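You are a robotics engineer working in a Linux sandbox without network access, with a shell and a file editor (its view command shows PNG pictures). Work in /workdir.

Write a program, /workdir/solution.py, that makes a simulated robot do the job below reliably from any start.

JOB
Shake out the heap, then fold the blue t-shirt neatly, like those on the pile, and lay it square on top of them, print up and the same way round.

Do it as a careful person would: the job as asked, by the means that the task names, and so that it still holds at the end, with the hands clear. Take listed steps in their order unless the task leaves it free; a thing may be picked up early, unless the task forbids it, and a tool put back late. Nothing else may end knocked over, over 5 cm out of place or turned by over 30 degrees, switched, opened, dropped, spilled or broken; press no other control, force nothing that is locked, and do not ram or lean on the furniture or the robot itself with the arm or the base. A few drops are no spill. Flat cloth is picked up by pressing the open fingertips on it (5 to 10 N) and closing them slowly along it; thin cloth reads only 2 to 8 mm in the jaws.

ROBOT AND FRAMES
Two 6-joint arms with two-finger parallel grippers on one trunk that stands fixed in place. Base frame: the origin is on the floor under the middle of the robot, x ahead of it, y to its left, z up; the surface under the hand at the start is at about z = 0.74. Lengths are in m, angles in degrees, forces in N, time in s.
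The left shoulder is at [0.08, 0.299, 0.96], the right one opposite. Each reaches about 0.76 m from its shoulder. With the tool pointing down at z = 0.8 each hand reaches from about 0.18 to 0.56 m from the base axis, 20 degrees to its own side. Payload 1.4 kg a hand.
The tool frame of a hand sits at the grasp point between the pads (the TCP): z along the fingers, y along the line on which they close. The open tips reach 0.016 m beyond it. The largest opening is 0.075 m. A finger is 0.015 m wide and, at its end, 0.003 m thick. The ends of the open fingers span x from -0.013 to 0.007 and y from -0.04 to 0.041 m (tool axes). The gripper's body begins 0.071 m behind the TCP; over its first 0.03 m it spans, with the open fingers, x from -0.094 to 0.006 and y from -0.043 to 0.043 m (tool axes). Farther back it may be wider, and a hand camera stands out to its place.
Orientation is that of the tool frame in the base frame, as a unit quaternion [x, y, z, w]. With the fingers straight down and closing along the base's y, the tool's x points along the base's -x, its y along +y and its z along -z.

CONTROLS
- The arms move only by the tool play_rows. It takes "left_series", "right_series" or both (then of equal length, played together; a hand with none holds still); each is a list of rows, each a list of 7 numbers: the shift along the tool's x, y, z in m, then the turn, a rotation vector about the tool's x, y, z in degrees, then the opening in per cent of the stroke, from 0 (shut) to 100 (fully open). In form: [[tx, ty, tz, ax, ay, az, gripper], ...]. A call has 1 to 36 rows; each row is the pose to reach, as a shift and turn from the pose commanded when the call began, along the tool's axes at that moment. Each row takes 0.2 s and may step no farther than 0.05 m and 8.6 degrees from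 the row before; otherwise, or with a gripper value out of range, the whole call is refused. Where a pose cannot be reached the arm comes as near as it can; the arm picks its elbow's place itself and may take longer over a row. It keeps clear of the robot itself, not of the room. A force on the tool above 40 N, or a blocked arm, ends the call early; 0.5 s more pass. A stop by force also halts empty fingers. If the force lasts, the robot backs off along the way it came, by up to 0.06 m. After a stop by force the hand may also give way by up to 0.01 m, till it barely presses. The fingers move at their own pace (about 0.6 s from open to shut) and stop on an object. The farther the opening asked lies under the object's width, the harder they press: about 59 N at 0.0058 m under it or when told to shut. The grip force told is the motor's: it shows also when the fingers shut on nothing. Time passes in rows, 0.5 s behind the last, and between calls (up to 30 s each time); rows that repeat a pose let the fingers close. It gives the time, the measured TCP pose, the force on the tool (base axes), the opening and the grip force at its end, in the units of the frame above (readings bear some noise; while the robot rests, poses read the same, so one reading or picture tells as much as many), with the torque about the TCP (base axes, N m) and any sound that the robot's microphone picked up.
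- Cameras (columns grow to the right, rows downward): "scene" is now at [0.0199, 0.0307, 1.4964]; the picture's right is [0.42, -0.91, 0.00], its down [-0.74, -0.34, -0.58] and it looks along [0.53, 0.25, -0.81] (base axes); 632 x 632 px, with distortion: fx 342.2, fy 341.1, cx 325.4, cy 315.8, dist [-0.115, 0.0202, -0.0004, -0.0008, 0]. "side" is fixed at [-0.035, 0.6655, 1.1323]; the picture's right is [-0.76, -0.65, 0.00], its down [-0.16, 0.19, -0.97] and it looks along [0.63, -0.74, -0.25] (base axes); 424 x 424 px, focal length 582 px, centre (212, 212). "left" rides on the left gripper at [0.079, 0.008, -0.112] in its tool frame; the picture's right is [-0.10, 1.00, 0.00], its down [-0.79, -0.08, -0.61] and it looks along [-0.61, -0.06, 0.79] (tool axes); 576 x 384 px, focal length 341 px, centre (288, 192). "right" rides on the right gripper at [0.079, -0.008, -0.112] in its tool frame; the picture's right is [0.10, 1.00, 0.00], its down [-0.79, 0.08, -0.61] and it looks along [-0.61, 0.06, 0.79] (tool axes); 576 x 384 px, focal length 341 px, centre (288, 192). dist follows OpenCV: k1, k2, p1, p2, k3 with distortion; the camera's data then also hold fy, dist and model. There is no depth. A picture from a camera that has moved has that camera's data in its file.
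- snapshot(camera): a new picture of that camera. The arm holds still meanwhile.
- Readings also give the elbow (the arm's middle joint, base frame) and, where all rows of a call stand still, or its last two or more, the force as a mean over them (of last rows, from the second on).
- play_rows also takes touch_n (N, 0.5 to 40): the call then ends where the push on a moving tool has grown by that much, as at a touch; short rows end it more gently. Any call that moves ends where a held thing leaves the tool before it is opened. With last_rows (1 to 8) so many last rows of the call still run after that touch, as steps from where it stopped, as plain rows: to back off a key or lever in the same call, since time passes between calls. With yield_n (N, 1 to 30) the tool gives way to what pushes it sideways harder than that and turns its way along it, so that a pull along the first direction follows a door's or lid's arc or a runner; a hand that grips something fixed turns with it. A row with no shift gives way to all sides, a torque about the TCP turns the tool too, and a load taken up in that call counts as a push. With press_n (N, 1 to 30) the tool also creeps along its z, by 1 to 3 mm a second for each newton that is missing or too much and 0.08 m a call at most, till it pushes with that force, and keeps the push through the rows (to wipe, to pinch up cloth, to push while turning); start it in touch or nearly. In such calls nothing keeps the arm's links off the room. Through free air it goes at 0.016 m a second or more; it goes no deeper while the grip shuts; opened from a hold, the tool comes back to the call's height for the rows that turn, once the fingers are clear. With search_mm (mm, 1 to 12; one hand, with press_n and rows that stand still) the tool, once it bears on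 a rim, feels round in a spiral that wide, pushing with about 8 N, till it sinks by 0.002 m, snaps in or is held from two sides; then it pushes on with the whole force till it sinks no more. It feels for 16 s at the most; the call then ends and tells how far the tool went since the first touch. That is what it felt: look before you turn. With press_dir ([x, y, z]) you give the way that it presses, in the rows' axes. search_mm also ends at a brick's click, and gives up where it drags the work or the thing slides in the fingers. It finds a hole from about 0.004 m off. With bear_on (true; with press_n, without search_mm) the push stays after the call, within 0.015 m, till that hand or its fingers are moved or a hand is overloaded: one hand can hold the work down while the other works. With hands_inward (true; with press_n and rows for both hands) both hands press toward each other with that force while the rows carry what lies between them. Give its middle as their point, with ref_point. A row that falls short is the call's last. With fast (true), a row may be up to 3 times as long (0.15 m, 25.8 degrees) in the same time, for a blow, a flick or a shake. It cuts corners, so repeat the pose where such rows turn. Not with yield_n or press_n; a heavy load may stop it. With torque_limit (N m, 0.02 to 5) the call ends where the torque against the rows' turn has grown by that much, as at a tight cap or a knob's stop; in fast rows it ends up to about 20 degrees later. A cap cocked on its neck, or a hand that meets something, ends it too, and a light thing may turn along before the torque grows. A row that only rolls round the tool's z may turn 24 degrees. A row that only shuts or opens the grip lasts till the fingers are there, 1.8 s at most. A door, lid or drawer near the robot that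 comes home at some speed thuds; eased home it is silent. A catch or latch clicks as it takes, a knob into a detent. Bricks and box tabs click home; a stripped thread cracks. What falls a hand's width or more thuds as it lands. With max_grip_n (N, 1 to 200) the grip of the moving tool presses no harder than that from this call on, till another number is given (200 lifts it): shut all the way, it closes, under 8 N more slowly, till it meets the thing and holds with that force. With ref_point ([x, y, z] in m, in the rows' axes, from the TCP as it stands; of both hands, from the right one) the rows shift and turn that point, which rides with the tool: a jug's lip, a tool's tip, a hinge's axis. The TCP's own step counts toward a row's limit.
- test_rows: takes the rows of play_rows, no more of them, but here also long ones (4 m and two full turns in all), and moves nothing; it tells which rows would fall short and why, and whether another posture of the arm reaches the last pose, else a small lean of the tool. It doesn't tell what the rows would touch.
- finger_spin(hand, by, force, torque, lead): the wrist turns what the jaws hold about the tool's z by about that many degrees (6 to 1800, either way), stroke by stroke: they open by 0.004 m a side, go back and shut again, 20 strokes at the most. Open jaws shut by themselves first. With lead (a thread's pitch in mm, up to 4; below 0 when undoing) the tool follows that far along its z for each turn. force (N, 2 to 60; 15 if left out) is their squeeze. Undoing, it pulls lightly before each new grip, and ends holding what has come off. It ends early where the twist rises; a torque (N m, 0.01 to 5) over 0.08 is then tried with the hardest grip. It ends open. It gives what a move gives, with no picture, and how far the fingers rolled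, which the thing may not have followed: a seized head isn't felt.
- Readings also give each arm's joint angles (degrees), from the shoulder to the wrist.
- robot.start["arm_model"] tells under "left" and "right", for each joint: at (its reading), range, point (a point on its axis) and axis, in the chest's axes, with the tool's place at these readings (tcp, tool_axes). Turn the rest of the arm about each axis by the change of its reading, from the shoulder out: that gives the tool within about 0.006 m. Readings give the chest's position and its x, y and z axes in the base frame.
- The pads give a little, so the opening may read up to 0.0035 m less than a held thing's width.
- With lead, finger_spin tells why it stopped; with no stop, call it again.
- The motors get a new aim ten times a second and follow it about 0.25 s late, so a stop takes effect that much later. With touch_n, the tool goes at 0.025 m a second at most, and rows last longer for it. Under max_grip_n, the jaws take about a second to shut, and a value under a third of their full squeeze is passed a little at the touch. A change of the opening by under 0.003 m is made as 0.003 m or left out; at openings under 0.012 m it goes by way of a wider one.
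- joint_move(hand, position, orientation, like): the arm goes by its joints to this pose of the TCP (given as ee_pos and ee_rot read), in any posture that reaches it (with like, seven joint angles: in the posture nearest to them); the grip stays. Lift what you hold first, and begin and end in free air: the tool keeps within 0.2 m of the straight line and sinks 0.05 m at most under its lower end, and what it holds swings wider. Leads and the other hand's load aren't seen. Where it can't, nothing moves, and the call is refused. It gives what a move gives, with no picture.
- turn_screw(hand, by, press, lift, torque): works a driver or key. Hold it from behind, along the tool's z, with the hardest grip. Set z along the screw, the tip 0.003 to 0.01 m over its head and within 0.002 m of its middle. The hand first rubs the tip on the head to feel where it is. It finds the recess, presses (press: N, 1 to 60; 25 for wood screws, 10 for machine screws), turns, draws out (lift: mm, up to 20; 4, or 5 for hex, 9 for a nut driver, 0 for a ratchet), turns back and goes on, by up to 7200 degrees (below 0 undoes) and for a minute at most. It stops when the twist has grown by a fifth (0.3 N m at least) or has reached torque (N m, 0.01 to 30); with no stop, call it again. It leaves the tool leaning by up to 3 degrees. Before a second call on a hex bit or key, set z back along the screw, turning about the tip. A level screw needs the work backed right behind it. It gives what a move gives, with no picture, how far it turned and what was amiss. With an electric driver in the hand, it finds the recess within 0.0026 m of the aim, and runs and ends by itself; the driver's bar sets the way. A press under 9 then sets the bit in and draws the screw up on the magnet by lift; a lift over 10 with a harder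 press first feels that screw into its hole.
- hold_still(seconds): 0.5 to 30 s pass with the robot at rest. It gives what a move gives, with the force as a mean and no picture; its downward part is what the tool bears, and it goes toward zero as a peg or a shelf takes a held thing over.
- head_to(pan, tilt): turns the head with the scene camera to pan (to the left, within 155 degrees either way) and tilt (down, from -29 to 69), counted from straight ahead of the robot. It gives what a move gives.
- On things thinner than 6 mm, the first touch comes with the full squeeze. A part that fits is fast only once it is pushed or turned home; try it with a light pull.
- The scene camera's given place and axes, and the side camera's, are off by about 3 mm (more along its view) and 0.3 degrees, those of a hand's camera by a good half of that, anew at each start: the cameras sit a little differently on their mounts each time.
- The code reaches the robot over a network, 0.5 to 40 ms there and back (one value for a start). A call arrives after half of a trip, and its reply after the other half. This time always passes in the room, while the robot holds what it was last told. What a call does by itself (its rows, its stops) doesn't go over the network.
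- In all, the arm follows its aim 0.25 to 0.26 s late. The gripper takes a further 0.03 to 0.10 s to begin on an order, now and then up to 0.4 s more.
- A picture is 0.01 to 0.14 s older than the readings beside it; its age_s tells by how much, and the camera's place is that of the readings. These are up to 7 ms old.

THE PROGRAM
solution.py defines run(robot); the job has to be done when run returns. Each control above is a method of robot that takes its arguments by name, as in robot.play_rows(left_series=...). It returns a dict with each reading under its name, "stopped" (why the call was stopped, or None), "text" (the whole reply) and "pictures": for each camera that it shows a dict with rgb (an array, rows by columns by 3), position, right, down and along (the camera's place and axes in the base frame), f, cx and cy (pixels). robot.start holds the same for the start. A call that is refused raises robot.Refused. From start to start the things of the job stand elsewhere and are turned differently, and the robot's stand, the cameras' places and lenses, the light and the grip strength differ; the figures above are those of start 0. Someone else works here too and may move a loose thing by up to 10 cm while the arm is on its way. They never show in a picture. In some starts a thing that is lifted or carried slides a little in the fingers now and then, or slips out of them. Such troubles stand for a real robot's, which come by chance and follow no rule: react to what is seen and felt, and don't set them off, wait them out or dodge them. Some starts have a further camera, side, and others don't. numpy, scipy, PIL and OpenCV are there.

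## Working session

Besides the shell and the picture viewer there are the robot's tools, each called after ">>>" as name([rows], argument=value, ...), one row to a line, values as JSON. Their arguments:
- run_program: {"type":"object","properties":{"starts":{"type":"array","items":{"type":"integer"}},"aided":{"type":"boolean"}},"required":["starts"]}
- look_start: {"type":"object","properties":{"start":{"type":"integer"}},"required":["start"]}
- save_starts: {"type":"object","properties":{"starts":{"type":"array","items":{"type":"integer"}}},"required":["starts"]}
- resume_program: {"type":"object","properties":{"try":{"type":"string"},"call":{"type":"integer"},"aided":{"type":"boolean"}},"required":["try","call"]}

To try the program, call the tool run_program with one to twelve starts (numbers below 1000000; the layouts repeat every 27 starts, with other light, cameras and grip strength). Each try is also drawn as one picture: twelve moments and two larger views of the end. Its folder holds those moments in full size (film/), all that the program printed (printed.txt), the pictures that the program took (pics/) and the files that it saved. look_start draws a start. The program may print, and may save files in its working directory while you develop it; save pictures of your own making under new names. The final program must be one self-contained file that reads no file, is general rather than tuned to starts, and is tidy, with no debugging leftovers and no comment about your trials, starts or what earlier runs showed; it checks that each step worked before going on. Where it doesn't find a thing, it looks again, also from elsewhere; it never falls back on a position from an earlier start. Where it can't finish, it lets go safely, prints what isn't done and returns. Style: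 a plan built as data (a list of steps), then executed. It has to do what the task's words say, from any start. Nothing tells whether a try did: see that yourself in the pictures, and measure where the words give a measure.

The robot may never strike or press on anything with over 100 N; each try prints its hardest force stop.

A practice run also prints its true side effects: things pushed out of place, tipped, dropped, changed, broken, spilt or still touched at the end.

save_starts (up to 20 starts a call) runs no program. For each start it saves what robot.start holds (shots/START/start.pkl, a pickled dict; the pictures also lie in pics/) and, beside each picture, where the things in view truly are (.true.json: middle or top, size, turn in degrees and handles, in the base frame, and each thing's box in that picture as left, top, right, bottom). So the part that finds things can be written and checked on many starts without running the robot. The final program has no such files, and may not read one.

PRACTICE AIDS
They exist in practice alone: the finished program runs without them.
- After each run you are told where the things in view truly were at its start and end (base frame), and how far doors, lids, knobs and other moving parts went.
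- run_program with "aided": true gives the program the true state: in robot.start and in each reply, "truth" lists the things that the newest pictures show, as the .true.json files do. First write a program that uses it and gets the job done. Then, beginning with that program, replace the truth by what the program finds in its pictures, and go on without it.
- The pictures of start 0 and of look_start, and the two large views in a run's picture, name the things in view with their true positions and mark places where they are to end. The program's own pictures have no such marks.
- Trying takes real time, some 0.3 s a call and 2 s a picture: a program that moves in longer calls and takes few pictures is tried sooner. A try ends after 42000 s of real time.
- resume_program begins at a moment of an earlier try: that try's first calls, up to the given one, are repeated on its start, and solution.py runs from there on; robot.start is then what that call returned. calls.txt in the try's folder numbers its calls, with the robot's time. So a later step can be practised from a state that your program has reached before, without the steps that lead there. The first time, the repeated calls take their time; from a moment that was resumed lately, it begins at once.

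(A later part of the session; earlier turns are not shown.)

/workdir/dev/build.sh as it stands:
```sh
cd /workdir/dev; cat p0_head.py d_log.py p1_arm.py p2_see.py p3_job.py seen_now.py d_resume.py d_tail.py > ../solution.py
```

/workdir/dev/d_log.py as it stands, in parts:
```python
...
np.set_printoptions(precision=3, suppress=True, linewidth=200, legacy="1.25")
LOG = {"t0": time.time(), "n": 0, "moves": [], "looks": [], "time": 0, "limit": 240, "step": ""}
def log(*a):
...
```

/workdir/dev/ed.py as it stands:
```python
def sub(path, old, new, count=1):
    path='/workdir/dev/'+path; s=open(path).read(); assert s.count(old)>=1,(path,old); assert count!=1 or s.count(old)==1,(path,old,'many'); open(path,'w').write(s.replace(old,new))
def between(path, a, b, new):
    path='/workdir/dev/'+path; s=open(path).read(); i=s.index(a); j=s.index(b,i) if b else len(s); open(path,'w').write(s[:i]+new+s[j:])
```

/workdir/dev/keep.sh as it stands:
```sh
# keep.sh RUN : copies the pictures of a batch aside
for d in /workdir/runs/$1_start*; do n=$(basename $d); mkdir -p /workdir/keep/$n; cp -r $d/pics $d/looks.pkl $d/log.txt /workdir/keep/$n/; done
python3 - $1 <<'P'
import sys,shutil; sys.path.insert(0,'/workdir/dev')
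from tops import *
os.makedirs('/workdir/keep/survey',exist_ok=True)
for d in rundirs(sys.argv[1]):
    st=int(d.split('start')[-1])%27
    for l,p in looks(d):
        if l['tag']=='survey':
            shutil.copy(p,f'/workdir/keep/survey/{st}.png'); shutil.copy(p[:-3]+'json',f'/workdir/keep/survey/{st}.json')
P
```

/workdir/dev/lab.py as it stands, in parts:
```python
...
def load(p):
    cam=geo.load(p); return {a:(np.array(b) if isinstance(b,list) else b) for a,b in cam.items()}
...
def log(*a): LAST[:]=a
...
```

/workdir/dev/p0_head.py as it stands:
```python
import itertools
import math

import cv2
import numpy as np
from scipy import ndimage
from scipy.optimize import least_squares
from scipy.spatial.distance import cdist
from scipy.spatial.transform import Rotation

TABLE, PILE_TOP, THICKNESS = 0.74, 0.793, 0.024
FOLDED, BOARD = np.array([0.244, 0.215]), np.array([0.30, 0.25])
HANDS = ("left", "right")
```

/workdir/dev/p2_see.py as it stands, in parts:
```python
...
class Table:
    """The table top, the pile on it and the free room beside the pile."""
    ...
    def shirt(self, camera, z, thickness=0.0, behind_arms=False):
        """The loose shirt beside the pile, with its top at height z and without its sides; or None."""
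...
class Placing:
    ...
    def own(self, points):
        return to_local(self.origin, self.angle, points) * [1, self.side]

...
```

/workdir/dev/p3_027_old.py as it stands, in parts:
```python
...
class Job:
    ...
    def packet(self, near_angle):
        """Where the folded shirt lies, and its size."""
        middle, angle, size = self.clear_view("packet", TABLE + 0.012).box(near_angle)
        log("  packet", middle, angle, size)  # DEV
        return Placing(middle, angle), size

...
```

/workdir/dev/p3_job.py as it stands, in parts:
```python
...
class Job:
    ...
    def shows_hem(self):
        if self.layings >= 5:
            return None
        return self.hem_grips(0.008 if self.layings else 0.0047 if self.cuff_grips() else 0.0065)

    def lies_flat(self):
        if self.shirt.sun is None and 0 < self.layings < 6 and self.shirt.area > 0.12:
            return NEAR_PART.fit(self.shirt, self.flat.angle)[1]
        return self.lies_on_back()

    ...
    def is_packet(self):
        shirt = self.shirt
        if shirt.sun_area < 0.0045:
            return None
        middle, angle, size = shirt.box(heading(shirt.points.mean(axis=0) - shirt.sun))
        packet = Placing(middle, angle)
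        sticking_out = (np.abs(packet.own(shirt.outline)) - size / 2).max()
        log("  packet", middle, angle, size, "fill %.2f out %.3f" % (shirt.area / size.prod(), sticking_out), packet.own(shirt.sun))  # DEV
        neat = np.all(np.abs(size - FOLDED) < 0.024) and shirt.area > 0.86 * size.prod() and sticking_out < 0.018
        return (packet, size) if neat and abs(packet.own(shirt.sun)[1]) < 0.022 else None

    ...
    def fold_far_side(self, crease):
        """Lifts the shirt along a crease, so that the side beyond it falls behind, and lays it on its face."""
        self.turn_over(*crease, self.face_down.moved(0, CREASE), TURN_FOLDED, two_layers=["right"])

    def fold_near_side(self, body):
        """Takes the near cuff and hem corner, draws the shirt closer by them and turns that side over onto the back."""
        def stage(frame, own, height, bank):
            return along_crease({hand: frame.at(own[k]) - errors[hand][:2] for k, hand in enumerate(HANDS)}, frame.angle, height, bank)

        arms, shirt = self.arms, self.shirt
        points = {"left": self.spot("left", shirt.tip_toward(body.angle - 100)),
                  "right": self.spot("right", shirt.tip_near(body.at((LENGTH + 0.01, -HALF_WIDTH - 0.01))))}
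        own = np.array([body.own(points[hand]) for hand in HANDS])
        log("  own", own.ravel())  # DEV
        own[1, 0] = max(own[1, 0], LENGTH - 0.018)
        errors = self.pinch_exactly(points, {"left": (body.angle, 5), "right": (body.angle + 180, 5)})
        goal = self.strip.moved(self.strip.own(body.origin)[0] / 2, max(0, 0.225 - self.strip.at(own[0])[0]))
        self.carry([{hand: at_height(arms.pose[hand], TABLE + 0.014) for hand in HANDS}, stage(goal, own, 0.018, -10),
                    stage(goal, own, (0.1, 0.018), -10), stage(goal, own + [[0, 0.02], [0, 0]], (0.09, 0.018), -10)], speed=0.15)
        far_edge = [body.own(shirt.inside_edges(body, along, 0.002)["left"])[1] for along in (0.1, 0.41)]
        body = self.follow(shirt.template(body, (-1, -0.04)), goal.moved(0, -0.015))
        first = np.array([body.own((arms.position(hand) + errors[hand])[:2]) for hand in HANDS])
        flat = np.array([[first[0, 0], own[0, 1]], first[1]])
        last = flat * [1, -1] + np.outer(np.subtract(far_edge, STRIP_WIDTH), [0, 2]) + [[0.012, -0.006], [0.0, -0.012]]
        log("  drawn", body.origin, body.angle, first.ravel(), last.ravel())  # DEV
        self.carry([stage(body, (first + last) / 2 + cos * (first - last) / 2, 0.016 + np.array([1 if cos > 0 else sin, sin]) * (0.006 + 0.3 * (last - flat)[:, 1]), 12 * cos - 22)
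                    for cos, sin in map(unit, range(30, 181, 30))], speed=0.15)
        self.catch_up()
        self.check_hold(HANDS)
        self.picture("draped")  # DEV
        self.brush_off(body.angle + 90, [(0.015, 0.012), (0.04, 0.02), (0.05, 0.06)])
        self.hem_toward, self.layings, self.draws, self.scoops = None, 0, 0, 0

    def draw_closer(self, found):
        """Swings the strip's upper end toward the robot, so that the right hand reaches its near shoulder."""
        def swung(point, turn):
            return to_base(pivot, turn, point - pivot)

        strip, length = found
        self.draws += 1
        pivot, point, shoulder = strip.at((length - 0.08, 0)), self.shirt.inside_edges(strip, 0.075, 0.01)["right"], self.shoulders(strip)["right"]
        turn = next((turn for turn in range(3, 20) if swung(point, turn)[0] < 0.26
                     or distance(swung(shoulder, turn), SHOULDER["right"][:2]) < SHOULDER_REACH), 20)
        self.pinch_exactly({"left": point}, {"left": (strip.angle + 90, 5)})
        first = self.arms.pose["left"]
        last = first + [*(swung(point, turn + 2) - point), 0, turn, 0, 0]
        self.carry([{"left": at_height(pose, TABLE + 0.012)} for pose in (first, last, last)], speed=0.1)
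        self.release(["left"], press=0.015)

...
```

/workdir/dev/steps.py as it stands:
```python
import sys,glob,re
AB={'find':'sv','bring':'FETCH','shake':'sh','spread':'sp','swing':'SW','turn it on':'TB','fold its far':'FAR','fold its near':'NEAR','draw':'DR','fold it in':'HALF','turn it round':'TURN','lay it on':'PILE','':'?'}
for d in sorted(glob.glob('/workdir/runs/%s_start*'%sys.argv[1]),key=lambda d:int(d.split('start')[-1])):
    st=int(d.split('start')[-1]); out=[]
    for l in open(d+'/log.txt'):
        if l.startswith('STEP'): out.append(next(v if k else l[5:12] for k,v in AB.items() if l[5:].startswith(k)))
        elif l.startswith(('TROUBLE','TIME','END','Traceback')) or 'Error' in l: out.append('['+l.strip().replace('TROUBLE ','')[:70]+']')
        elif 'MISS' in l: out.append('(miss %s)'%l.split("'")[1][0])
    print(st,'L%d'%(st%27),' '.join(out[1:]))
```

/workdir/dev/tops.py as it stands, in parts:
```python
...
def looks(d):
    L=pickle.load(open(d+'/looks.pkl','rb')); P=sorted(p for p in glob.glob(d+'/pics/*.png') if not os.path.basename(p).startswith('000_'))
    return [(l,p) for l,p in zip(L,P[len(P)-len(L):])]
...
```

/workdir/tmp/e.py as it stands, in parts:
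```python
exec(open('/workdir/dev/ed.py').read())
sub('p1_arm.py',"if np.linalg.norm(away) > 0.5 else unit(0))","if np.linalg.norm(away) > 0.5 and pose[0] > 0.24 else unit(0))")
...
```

View /workdir/tmp/a.jpg

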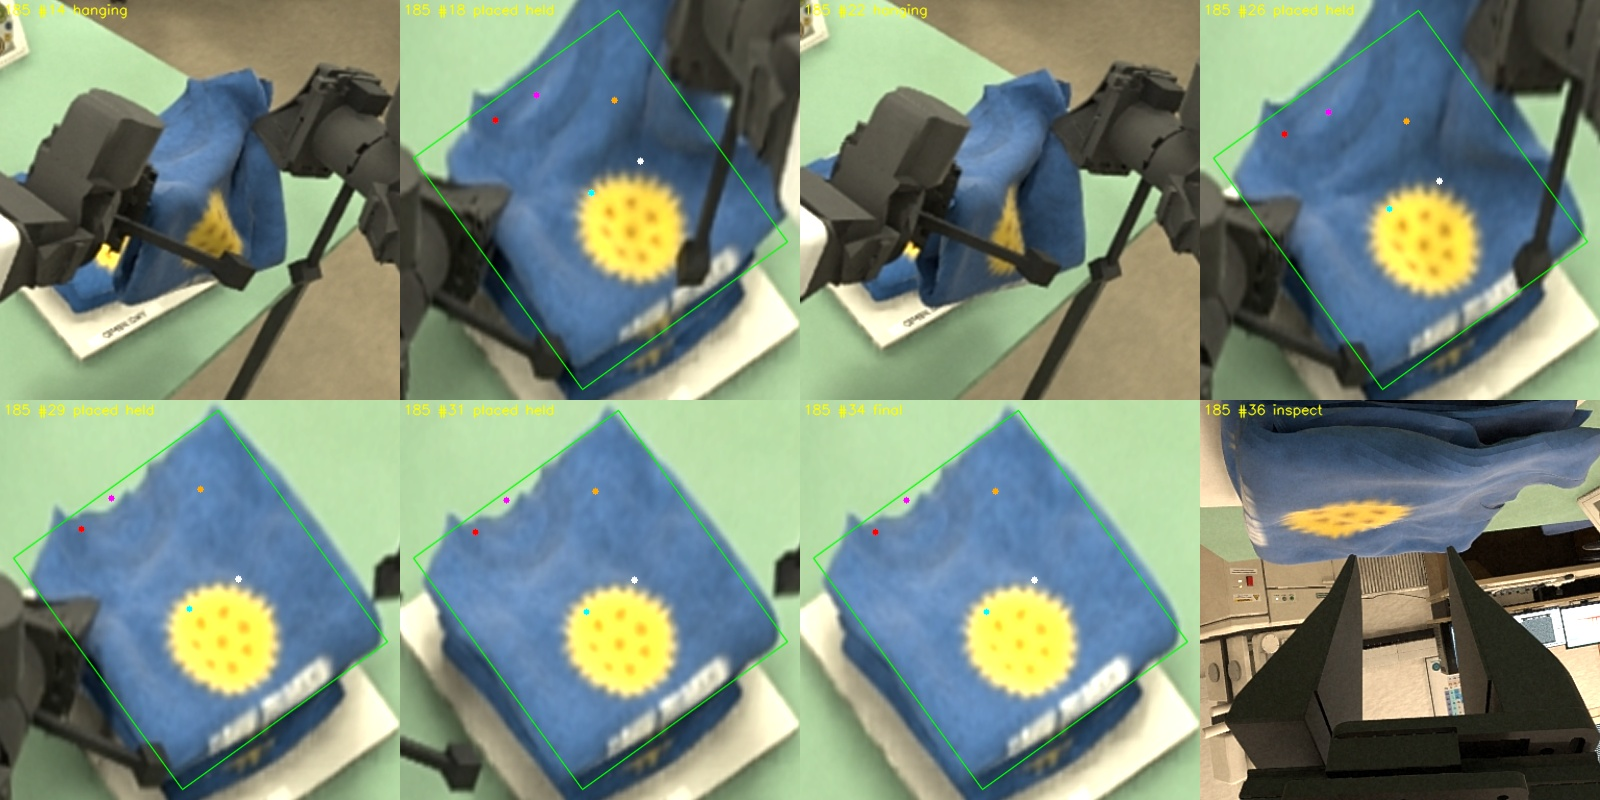

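```bash
cd /workdir && cat > tmp/ar.py <<'E'
exec(open('/workdir/dev/lab.py').read())
import glob
AB={'shake':'sh','spread':'sp','swing':'SW','turn it on':'TB','fold its far':'FAR','fold its near':'NEAR','draw':'DR','fold it in':'HALF','turn it round':'TURN','lay':'PILE','bring':'FETCH','find':'find'}
for d in sorted(sum((glob.glob('runs/%s_*'%r) for r in sys.argv[1:]),[])):
    steps={}; cur=''
    for line in open(d+'/log.txt'):
        if line.startswith('STEP'): cur=next((v for k,v in AB.items() if line[5:].startswith(k)),'?')
        m=re.match(r'  #(\d+) LOOK',line)
        if m: steps[int(m[1])]=cur
    out=d[5:]; T=None
    for l,p in looks(d):
        if 'scene' not in p: continue
        if l['tag']=='survey':
            try: T=Table(load(p))
            except Exception: pass
        if l['tag'] in('flat','one side') and T:
            s=T.shirt(load(p),TABLE+0.005)
            if s: out+=' %s%s%.3f'%(steps[l['n']],'v' if s.sun is None else '^',s.area)
        if l['tag']=='laid': out+=' '+steps[l['n']]
        if l['tag']=='strip': out+=' '+steps[l['n']]
    print(out)
E
python3 tmp/ar.py 026 027 028 035
```

```text
026_start0
027_start108 sp sp sp PILE^0.147 PILE^0.147
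027_start109 sp sp sp PILEv0.170 PILE^0.116 sp sp sp sp sp sp sp sp sp sp sp sp sp sp sp sp sp sp sp sp sp sp sp sp sp sp sp sp sp sp sp sp sp sp sp sp sp sp sp sp sp sp sp sp sp sp sp sp
027_start110 sp sp sp PILEv0.128 PILE^0.127 PILE^0.105 sp sp sp
027_start111 sp sp sp PILE^0.141
027_start112 sp sp PILE^0.159 NEARv0.138 HALF
027_start113 sp sp sp PILE^0.160 NEARv0.140 HALF
027_start114 sp sp PILE^0.139 NEARv0.144 HALF
027_start116 sp sp sp sp PILE^0.159 NEARv0.137 HALF
027_start121 sp sp sp PILE^0.153 NEARv0.140 HALF
027_start123 sp sp sp PILE^0.153 NEARv0.129 HALF
027_start124 sp sp sp sp sp sp sp sp sp sp sp sp PILEv0.172 PILE^0.113 PILEv0.101 sp
027_start129 sp sp sp PILE^0.163 NEARv0.145 HALF
028_start135 sh sp sp sp SW^0.158 SW^0.165 FARv0.134 NEAR DR
028_start136 sh sp sp SWv0.140 TB^0.118 sp SW^0.168 FARv0.139 TB^0.127
028_start137 sh sp sp sp sp SW^0.141 FARv0.140 NEAR DR
028_start138 sh sp sp sp sp sp
028_start139 sh sp SW^0.153 SWv0.045 sp sp sp sp SW^0.174 FARv0.142 NEAR DR
028_start141 sh sp sp sp SWv0.165 TB^0.125 SWv0.115 sp SW^0.154 FARv0.131 NEAR
028_start142 sh sp SW^0.164 FARv0.142 NEAR DR
028_start143 sh sp sp SW^0.164 FARv0.137 NEAR DR
028_start144 sh sp sp SWv0.114 sp sp SWv0.163 TB^0.123 SW^0.119
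028_start148 sh sp sp SW^0.168 FARv0.138 NEAR sp sp
028_start151 sh sp sp SWv0.165 TB^0.111 sp SW^0.171 FARv0.147 NEAR DR
028_start158 sh sp sp SW^0.146 FARv0.135 NEAR DR sp
035_start164 sh sp sp sp sp SW^0.152 FARv0.138 NEAR DR
035_start168 sh sp SW^0.146 FARv0.140 NEAR DR
035_start174 sh sp sp sp SW^0.167 FARv0.137 NEAR DR sp sp
035_start175 sh sp sp SW^0.150 SW^0.142 FARv0.139 NEAR DR
035_start176 sh sp sp SW^0.167 FARv0.137 TB^0.137 SW^0.126 SW^0.125 SW^0.125 sp sp SW^0.111 SW^0.114 SW^0.111
035_start177 sh sp sp SW^0.169 FARv0.141 NEAR DR sp sp sp
035_start179 sh sp sp sp sp SWv0.172 TB^0.174 FARv0.140 NEAR DR
035_start180 sh sp sp SW^0.163 FARv0.136 NEAR DR
035_start181 sh sp sp SWv0.172 TB^0.175 FARv0.142 NEAR DR
035_start182 sh sp sp sp SWv0.159 TBv0.159 TBv0.163 TB^0.173 FARv0.135 NEAR sp
035_start185 sh sp sp SW^0.161 FARv0.142 NEAR DR
035_start187 sh sp sp SW^0.150 FARv0.134 NEAR DR sp sp sp
```

```bash
cd /workdir && python3 - <<'E'
exec(open('/workdir/dev/ed.py').read())
sub('p3_job.py','''        self.hem_toward, self.layings, self.draws, self.scoops = None, 0, 0, 0

    def draw_closer''','''
    def draw_closer''')
sub('p3_job.py','''TURN_FOLDED, two_layers=["right"])
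''','''TURN_FOLDED, two_layers=["right"])
        self.hem_toward, self.layings, self.draws, self.scoops = None, 0, 0, 0
''')
sub('p3_job.py','''        if self.layings >= 5:
            return None''','''        if self.layings >= 5 or self.layings and self.shirt.area < 0.132:
            return None''')
sub('p3_job.py','''0 < self.layings < 6 and self.shirt.area > 0.12:''','''0 < self.layings < 6 and self.shirt.area > 0.143:''')
sub('p3_job.py','abs(packet.own(shirt.sun)[1]) < 0.022','abs(packet.own(shirt.sun)[1]) < 0.025')
sub('d_log.py','"limit": 240','"limit": 280')
E
sh dev/build.sh; python3 dev/mock2.py 0 all 2>&1 | tail -2 | cut -c1-600
```

```text
survey ok 2s cpu0.5 d0 a6 g35 | fetch ok 13s cpu0.1 d0 a30 g35 | shake ok 15s cpu0.1 d0 a19 g35 | spread ok 30s cpu0.3 d0 a27 g35 | hem1 ok 32s cpu0.3 d18 a53 g34 | swing ok 16s cpu0.3 d12 a45 g35 | back ok 15s cpu0.3 d0 a36 g35 | far ok 15s cpu0.2 d0 a27 g35 | near ok 15s cpu0.3 d0 a13 g35 | closer ok 9s cpu0.1 d0 a3 g35 | half ok 23s cpu0.3 d0 a22 g34 | turn ok 17s cpu0.1 d0 a6 g35 | pile ok 32s cpu0.6 d0 a8 g35 | LAYOUT 0 flat [0.46 0.38] -88.0 down [0.51 0.35] -76.0 strip [0.41 0.33] -76.0 pile [ 0.5 -0.3] 5
```

>>> run_program(starts=[189,190,192,193,194,197,198,199,200,204,210,214], aided=true)

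```text
start 189: the program ran to its end; ended at 290 s after 163 calls; force stops 0; side effects: none; picture: runs/040_start189/film.png
truly, at the start (base frame, m): blue t-shirt middle [0.52, 0.261, 0.775], its own corners (two of the hem, then the upper outer ends) [[0.525, 0.341, 0.742], [0.543, 0.266, 0.741], [0.422, 0.244, 0.741], [0.593, 0.322, 0.743]], the middle of its top edge [0.467, 0.17, 0.741], 17% lying open; folded blue t-shirt middle [0.491, -0.302, 0.783], turned -86.0 degrees; folded blue t-shirt middle [0.485, -0.297, 0.762], turned -89.0 degrees; shirt board middle [0.481, -0.301, 0.746], turned -87.0 degrees
truly, at the end (base frame, m): blue t-shirt middle [0.352, 0.15, 0.752], its own corners (two of the hem, then the upper outer ends) [[0.444, 0.334, 0.742], [0.27, 0.423, 0.745], [0.499, 0.132, 0.745], [0.408, -0.044, 0.744]], the middle of its top edge [0.301, 0.0, 0.751], 43% lying open; folded blue t-shirt middle [0.491, -0.302, 0.783], turned -86.0 degrees; folded blue t-shirt middle [0.485, -0.297, 0.762], turned -89.0 degrees; shirt board middle [0.481, -0.301, 0.746], turned -87.0 degrees

start 190: the program ran to its end; ended at 295 s after 151 calls; force stops 0; side effects: none; picture: runs/040_start190/film.png
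truly, at the start (base frame, m): blue t-shirt middle [0.448, 0.26, 0.777], its own corners (two of the hem, then the upper outer ends) [[0.38, 0.248, 0.742], [0.425, 0.277, 0.742], [0.559, 0.27, 0.741], [0.434, 0.197, 0.745]], the middle of its top edge [0.482, 0.253, 0.797], 16% lying open; folded blue t-shirt middle [0.435, -0.306, 0.783], turned -104.0 degrees; folded blue t-shirt middle [0.431, -0.3, 0.762], turned -107.0 degrees; shirt board middle [0.426, -0.303, 0.746], turned -105.0 degrees
truly, at the end (base frame, m): blue t-shirt middle [0.448, 0.1, 0.749], its own corners (two of the hem, then the upper outer ends) [[0.623, -0.111, 0.766], [0.476, -0.117, 0.767], [0.379, 0.209, 0.749], [0.376, 0.175, 0.745]], the middle of its top edge [0.377, 0.302, 0.742], 54% lying open; folded blue t-shirt middle [0.435, -0.306, 0.783], turned -104.0 degrees; folded blue t-shirt middle [0.431, -0.3, 0.762], turned -107.0 degrees; shirt board middle [0.426, -0.303, 0.746], turned -105.0 degrees

start 192: the program ran to its end; ended at 258 s after 169 calls; force stops 0; side effects: none; picture: runs/040_start192/film.png
truly, at the start (base frame, m): blue t-shirt middle [0.498, 0.26, 0.777], its own corners (two of the hem, then the upper outer ends) [[0.43, 0.248, 0.742], [0.475, 0.277, 0.742], [0.609, 0.27, 0.741], [0.484, 0.197, 0.745]], the middle of its top edge [0.532, 0.253, 0.797], 16% lying open; folded blue t-shirt middle [0.489, -0.269, 0.783], turned -79.0 degrees; folded blue t-shirt middle [0.482, -0.264, 0.762], turned -81.0 degrees; shirt board middle [0.478, -0.269, 0.746], turned -80.0 degrees
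truly, at the end (base frame, m): blue t-shirt middle [0.482, -0.275, 0.807], its own corners (two of the hem, then the upper outer ends) [[0.566, -0.192, 0.795], [0.583, -0.322, 0.803], [0.464, -0.397, 0.805], [0.524, -0.293, 0.809]], the middle of its top edge [0.607, -0.261, 0.795], 29% lying open

start 193: the program ran to its end; ended at 348 s after 192 calls; force stops 0; side effects: none; picture: runs/040_start193/film.png
truly, at the start (base frame, m): blue t-shirt middle [0.47, 0.261, 0.775], its own corners (two of the hem, then the upper outer ends) [[0.475, 0.341, 0.742], [0.493, 0.266, 0.741], [0.372, 0.244, 0.741], [0.543, 0.322, 0.743]], the middle of its top edge [0.417, 0.17, 0.741], 17% lying open; folded blue t-shirt middle [0.392, -0.326, 0.783], turned -91.0 degrees; folded blue t-shirt middle [0.386, -0.32, 0.762], turned -93.0 degrees; shirt board middle [0.381, -0.324, 0.746], turned -92.0 degrees
truly, at the end (base frame, m): blue t-shirt middle [0.493, 0.083, 0.748], its own corners (two of the hem, then the upper outer ends) [[0.265, 0.143, 0.743], [0.274, -0.074, 0.742], [0.596, -0.09, 0.741], [0.576, 0.353, 0.745]], the middle of its top edge [0.669, 0.085, 0.742], 79% lying open; folded blue t-shirt middle [0.392, -0.326, 0.783], turned -91.0 degrees; folded blue t-shirt middle [0.386, -0.32, 0.762], turned -93.0 degrees; shirt board middle [0.381, -0.324, 0.746], turned -92.0 degrees

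start 194: the program ran to its end; ended at 259 s after 172 calls; force stops 1, the hardest at 40 N; side effects: none; picture: runs/040_start194/film.png
truly, at the start (base frame, m): blue t-shirt middle [0.47, 0.261, 0.775], its own corners (two of the hem, then the upper outer ends) [[0.475, 0.341, 0.742], [0.493, 0.266, 0.741], [0.372, 0.244, 0.741], [0.543, 0.322, 0.743]], the middle of its top edge [0.417, 0.17, 0.741], 17% lying open; folded blue t-shirt middle [0.4, -0.281, 0.783], turned -92.0 degrees; folded blue t-shirt middle [0.394, -0.275, 0.762], turned -94.0 degrees; shirt board middle [0.389, -0.279, 0.746], turned -93.0 degrees
truly, at the end (base frame, m): blue t-shirt middle [0.394, -0.283, 0.807], its own corners (two of the hem, then the upper outer ends) [[0.486, -0.214, 0.795], [0.503, -0.322, 0.8], [0.36, -0.343, 0.805], [0.388, -0.303, 0.815]], the middle of its top edge [0.505, -0.277, 0.795], 27% lying open; folded blue t-shirt middle [0.402, -0.281, 0.783], turned -92.0 degrees; folded blue t-shirt middle [0.395, -0.275, 0.762], turned -95.0 degrees; shirt board middle [0.389, -0.279, 0.746], turned -93.0 degrees
Could not lay it on the pile: stopped in row 4 (right hand): the force on the tool passed its limit at 40 N (the readings are from after the stop); the commanded pose is now the measured one.

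start 197: the program ran to its end; ended at 268 s after 170 calls; force stops 2, the hardest at 40 N; side effects: none; picture: runs/040_start197/film.png
truly, at the start (base frame, m): blue t-shirt middle [0.383, 0.284, 0.777], its own corners (two of the hem, then the upper outer ends) [[0.423, 0.341, 0.742], [0.412, 0.288, 0.742], [0.312, 0.199, 0.741], [0.348, 0.339, 0.745]], the middle of its top edge [0.354, 0.265, 0.797], 17% lying open
truly, at the end (base frame, m): blue t-shirt middle [0.698, -0.13, 0.806], its own corners (two of the hem, then the upper outer ends) [[0.777, -0.027, 0.803], [0.803, -0.107, 0.805], [0.7, -0.184, 0.816], [0.727, -0.141, 0.806]], the middle of its top edge [0.799, -0.064, 0.801], 29% lying open
Could not lay it on the pile: stopped in row 7 (left hand): the force on the tool passed its limit at 40 N (the readings are from after the stop); the commanded pose is now the measured one.
Could not lay it on the pile: stopped in row 7 (left hand): the force on the tool passed its limit at 40 N (the readings are from after the stop); the commanded pose is now the measured one.

start 198: the program ran to its end; ended at 364 s after 208 calls; force stops 1, the hardest at 44 N; side effects: none; picture: runs/040_start198/film.png
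truly, at the start (base frame, m): blue t-shirt middle [0.472, 0.28, 0.777], its own corners (two of the hem, then the upper outer ends) [[0.54, 0.292, 0.742], [0.496, 0.262, 0.742], [0.361, 0.27, 0.741], [0.486, 0.343, 0.745]], the middle of its top edge [0.438, 0.286, 0.797], 17% lying open; folded blue t-shirt middle [0.408, -0.285, 0.783], turned -98.0 degrees; folded blue t-shirt middle [0.403, -0.278, 0.762], turned -101.0 degrees; shirt board middle [0.398, -0.282, 0.746], turned -100.0 degrees
truly, at the end (base frame, m): blue t-shirt middle [0.438, 0.099, 0.749], its own corners (two of the hem, then the upper outer ends) [[0.55, -0.142, 0.745], [0.393, -0.134, 0.742], [0.442, 0.217, 0.771], [0.389, 0.176, 0.764]], the middle of its top edge [0.405, 0.31, 0.742], 57% lying open; folded blue t-shirt middle [0.408, -0.285, 0.783], turned -98.0 degrees; folded blue t-shirt middle [0.403, -0.278, 0.762], turned -101.0 degrees; shirt board middle [0.398, -0.282, 0.746], turned -100.0 degrees
Could not swing it out flat: stopped in row 6 (right hand): the force on the tool passed its limit at 44 N (the readings are from after the stop); the commanded pose is now the measured one.

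start 199: the program ran to its end; ended at 306 s after 169 calls; force stops 0; side effects: none; picture: runs/040_start199/film.png
truly, at the start (base frame, m): blue t-shirt middle [0.448, 0.31, 0.777], its own corners (two of the hem, then the upper outer ends) [[0.38, 0.298, 0.742], [0.425, 0.327, 0.742], [0.559, 0.32, 0.741], [0.434, 0.247, 0.745]], the middle of its top edge [0.482, 0.303, 0.797], 16% lying open; folded blue t-shirt middle [0.401, -0.295, 0.783], turned -94.0 degrees; folded blue t-shirt middle [0.395, -0.289, 0.762], turned -97.0 degrees; shirt board middle [0.39, -0.293, 0.746], turned -95.0 degrees
truly, at the end (base frame, m): blue t-shirt middle [0.51, 0.016, 0.753], its own corners (two of the hem, then the upper outer ends) [[0.592, -0.086, 0.747], [0.502, -0.091, 0.752], [0.43, 0.053, 0.75], [0.492, -0.025, 0.754]], the middle of its top edge [0.524, -0.103, 0.749], 28% lying open; folded blue t-shirt middle [0.401, -0.295, 0.783], turned -94.0 degrees; folded blue t-shirt middle [0.395, -0.289, 0.762], turned -97.0 degrees; shirt board middle [0.39, -0.293, 0.746], turned -95.0 degrees

start 200: the program ran to its end; ended at 256 s after 157 calls; force stops 0; side effects: none; picture: runs/040_start200/film.png
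truly, at the start (base frame, m): blue t-shirt middle [0.448, 0.31, 0.777], its own corners (two of the hem, then the upper outer ends) [[0.38, 0.298, 0.742], [0.425, 0.328, 0.742], [0.559, 0.32, 0.741], [0.434, 0.247, 0.745]], the middle of its top edge [0.482, 0.303, 0.797], 16% lying open; folded blue t-shirt middle [0.44, -0.289, 0.783], turned -81.0 degrees; folded blue t-shirt middle [0.433, -0.285, 0.762], turned -84.0 degrees; shirt board middle [0.429, -0.29, 0.746], turned -83.0 degrees
truly, at the end (base frame, m): blue t-shirt middle [0.444, -0.293, 0.806], its own corners (two of the hem, then the upper outer ends) [[0.549, -0.208, 0.801], [0.542, -0.31, 0.806], [0.417, -0.376, 0.805], [0.443, -0.315, 0.822]], the middle of its top edge [0.562, -0.273, 0.798], 28% lying open; folded blue t-shirt middle [0.441, -0.288, 0.783], turned -81.0 degrees; shirt board middle [0.429, -0.29, 0.746], turned -83.0 degrees; folded blue t-shirt middle [0.433, -0.283, 0.762], turned -84.0 degrees

start 204: the program ran to its end; ended at 267 s after 162 calls; force stops 0; side effects: none; picture: runs/040_start204/film.png
truly, at the start (base frame, m): blue t-shirt middle [0.383, 0.284, 0.777], its own corners (two of the hem, then the upper outer ends) [[0.423, 0.341, 0.742], [0.412, 0.288, 0.742], [0.312, 0.199, 0.741], [0.348, 0.339, 0.745]], the middle of its top edge [0.355, 0.265, 0.797], 17% lying open; folded blue t-shirt middle [0.723, -0.145, 0.762], turned -34.0 degrees; shirt board middle [0.724, -0.151, 0.746], turned -33.0 degrees; folded blue t-shirt middle [0.73, -0.143, 0.783], turned -31.0 degrees
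truly, at the end (base frame, m): blue t-shirt middle [0.696, -0.111, 0.809], its own corners (two of the hem, then the upper outer ends) [[0.67, 0.017, 0.795], [0.8, -0.09, 0.809], [0.727, -0.111, 0.801], [0.68, -0.134, 0.799]], the middle of its top edge [0.747, -0.007, 0.795], 28% lying open
Could not lay it on the pile: the fingers do not catch all layers.

start 210: the program ran to its end; ended at 394 s after 239 calls; force stops 1, the hardest at 40 N; side effects: none; picture: runs/040_start210/film.png
truly, at the start (base frame, m): blue t-shirt middle [0.47, 0.311, 0.775], its own corners (two of the hem, then the upper outer ends) [[0.475, 0.391, 0.742], [0.493, 0.316, 0.741], [0.372, 0.294, 0.741], [0.543, 0.372, 0.743]], the middle of its top edge [0.417, 0.22, 0.741], 17% lying open; folded blue t-shirt middle [0.437, -0.292, 0.783], turned -70.0 degrees; folded blue t-shirt middle [0.429, -0.289, 0.762], turned -73.0 degrees; shirt board middle [0.426, -0.295, 0.746], turned -71.0 degrees
truly, at the end (base frame, m): blue t-shirt middle [0.428, -0.306, 0.809], its own corners (two of the hem, then the upper outer ends) [[0.502, -0.26, 0.803], [0.54, -0.316, 0.799], [0.389, -0.365, 0.806], [0.446, -0.319, 0.803]], the middle of its top edge [0.543, -0.271, 0.795], 27% lying open; folded blue t-shirt middle [0.436, -0.314, 0.783], turned -74.0 degrees; folded blue t-shirt middle [0.43, -0.304, 0.762], turned -76.0 degrees; shirt board middle [0.427, -0.295, 0.746], turned -71.0 degrees
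Could not lay it on the pile: stopped in row 7 (left hand): the force on the tool passed its limit at 40 N (the readings are from after the stop); the commanded pose is now the measured one.
Could not lay it on the pile: the fingers do not catch all layers.

start 214: the program ran to its end; ended at 277 s after 168 calls; force stops 1, the hardest at 40 N; side effects: none; picture: runs/040_start214/film.png
truly, at the start (base frame, m): blue t-shirt middle [0.383, 0.284, 0.777], its own corners (two of the hem, then the upper outer ends) [[0.423, 0.341, 0.742], [0.412, 0.288, 0.742], [0.312, 0.199, 0.741], [0.348, 0.339, 0.745]], the middle of its top edge [0.355, 0.265, 0.797], 17% lying open
truly, at the end (base frame, m): blue t-shirt middle [0.7, -0.137, 0.808], its own corners (two of the hem, then the upper outer ends) [[0.727, -0.026, 0.801], [0.802, -0.105, 0.802], [0.705, -0.145, 0.801], [0.683, -0.156, 0.799]], the middle of its top edge [0.778, -0.045, 0.795], 29% lying open
Could not lay it on the pile: stopped in row 5 (right hand): the force on the tool passed its limit at 40 N (the readings are from after the stop); the commanded pose is now the measured one.
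Could not lay it on the pile: the fingers do not catch all layers.
```

```bash
cd /workdir; sh dev/keep.sh 040; python3 dev/steps.py 040; python3 dev/judge.py 040 | grep -v "placed held\|mean -4"; for s in 192 194 197 200 204 210 214; do echo $s; grep "  off {\|  stack" runs/040_start$s/log.txt | sed 's/array//g'; done; S=300 C=6 python3 dev/all.py 040 "inspect:hand,final" 192 194 197 200 204 210 214
```

```text
189 L0 sh sp SW FAR NEAR sp sp sp SW FAR (miss l) sp sp [TIME UP] [END 289.5]
190 L1 sh sp sp sp sp sp sp SW SW FAR NEAR sp [TIME UP] [END 294.6]
192 L3 sh sp sp SW TB FAR NEAR DR HALF TURN PILE [END 257.6]
193 L4 sh sp SW FAR sp (miss l) sp SW TB SW SW SW sp SW SW SW [TIME UP] [END 348.4]
194 L5 sh sp sp SW FAR NEAR DR HALF TURN PILE [stopped in row 4 (right hand): the force on the tool passed its limit ] PILE [END 258.9]
197 L8 sh sp sp SW FAR (miss r) NEAR DR HALF TURN PILE [stopped in row 7 (left hand): the force on the tool passed its limit a] PILE [stopped in row 7 (left hand): the force on the tool passed its limit a] PILE [END 267.7]
198 L9 sh sp sp SW SW FAR NEAR sp sp SW [stopped in row 6 (right hand): the force on the tool passed its limit ] sp sp SW TB FAR NEAR (miss r) sp [TIME UP] [END 364.1]
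199 L10 sh sp sp SW SW sp sp SW TB FAR NEAR HALF sp [TIME UP] [END 306.1]
200 L11 sh sp sp SW FAR NEAR DR HALF TURN PILE [END 255.8]
204 L15 sh sp sp SW FAR NEAR DR HALF TURN PILE [the fingers do not catch all layers] PILE [END 267.0]
210 L21 sh sp sp sp sp sp sp SW TB FAR NEAR DR HALF TURN PILE [stopped in row 7 (left hand): the force on the tool passed its limit a] PILE [the fingers do not catch all layers] PILE [END 393.6]
214 L25 sh sp sp SW FAR NEAR DR HALF TURN PILE [stopped in row 5 (right hand): the force on the tool passed its limit ] PILE [the fingers do not catch all layers] PILE [END 276.6]
040_start192
   packet sides [225 197 205 210] high 44
   packet sides [228 199 207 206] high 43
   final corners [[-105, -107], [-112, 105], [112, -92], [105, 108]] neck [117 -13] hem [[89, 62], [81, -69]] high 46 mean 14
040_start194
   packet sides [220 207 226 204] high 37
   packet sides [223 208 233 201] high 36
   final corners [[-99, -113], [-113, 100], [104, -98], [89, 107]] neck [103   8] hem [[82, 70], [102, -37]] high 36 mean 14
040_start197
   packet sides [201 209 212 212] high 40
   packet sides [214 201 213 208] high 36
   final corners [[-115, -102], [-105, 114], [91, -107], [106, 101]] neck [110  -7] hem [[114, 36], [88, -44]] high 44 mean 13
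040_start199
   packet sides [222 210 216 219] high 44
040_start200
   packet sides [217 202 218 200] high 39
   packet sides [218 205 221 199] high 39
   final corners [[-100, -114], [-103, 99], [117, -88], [111, 112]] neck [122  -4] hem [[119, 62], [96, -38]] high 35 mean 13
040_start204
   packet sides [183 228 213 230] high 40
   packet sides [234 185 223 207] high 40
   final corners [[-103, -104], [-102, 109], [98, -94], [110, 96]] neck [113  -2] hem [[101, 78], [62, -86]] high 49 mean 16
040_start210
   packet sides [216 199 231 201] high 43
   packet sides [217 200 238 194] high 41
   final corners [[-106, -84], [-97, 119], [92, -97], [105, 117]] neck [115  12] hem [[78, 34], [99, -31]] high 40 mean 16
040_start214
   packet sides [185 229 209 228] high 40
   packet sides [230 185 230 205] high 37
   final corners [[-124, -100], [-97, 116], [83, -119], [111, 86]] neck [108 -10] hem [[92, 42], [74, -65]] high 54 mean 15
192
  off {'left': ([  4., -11.]), 'right': ([ 5., -6.]), 'sun': ([11., -9.])}
  off {'left': ([1., 1.]), 'right': ([ 2., -1.]), 'sun': ([16., -9.])}
  off {'left': ([-2., -1.]), 'right': ([-0., -0.]), 'sun': ([12., -7.])}
  stack overhang 0.004 sun 0.0063 [ 0.007 -0.005]
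194
  off {'left': ([  8., -13.]), 'right': ([ 2., -4.]), 'sun': ([ 17., -11.])}
  off {'left': ([-5., -1.]), 'right': ([2., 4.]), 'sun': ([13., -8.])}
  off {'left': ([-1.,  0.]), 'right': ([-1., -1.]), 'sun': ([13., -4.])}
  stack overhang 0.005 sun 0.0061 [ 0.006 -0.002]
197
  off {'left': ([  4., -12.]), 'right': ([  9., -19.]), 'sun': ([  6., -13.])}
  off {'left': ([ 0., -2.]), 'right': ([-4.,  0.]), 'sun': ([-3.,  1.])}
  stack overhang 0.013 sun 0.0060 [-0.001  0.002]
200
  off {'left': ([ 4., -7.]), 'right': ([ 8., -6.]), 'sun': ([ 22., -17.])}
  off {'left': ([-1., -2.]), 'right': ([ 2., -2.]), 'sun': ([ 19., -12.])}
  off {'left': ([ 1., -0.]), 'right': ([0., 6.]), 'sun': ([ 24., -15.])}
  stack overhang 0.013 sun 0.0063 [ 0.016 -0.008]
204
  off {'left': ([-7., -9.]), 'right': ([  8., -12.]), 'sun': ([ 8., -8.])}
  off {'left': ([-2., -1.]), 'right': ([7., 6.]), 'sun': ([6., 5.])}
  stack overhang 0.099 sun 0.0045 [0.017 0.045]
210
  off {'left': ([-26.,  -6.]), 'right': ([  6., -10.]), 'sun': ([ 25., -20.])}
  off {'left': ([34., -8.]), 'right': ([ 6., -0.]), 'sun': ([39.,  8.])}
  off {'left': ([5., 3.]), 'right': ([-1.,  3.]), 'sun': ([20.,  1.])}
  stack overhang 0.018 sun 0.0064 [0.011 0.003]
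214
  off {'left': ([  7., -10.]), 'right': ([14., -3.]), 'sun': ([10., -1.])}
  off {'left': ([-7., -1.]), 'right': ([-3., 10.]), 'sun': ([-1.,  8.])}
  stack overhang 0.016 sun 0.0051 [-0.004  0.008]
```

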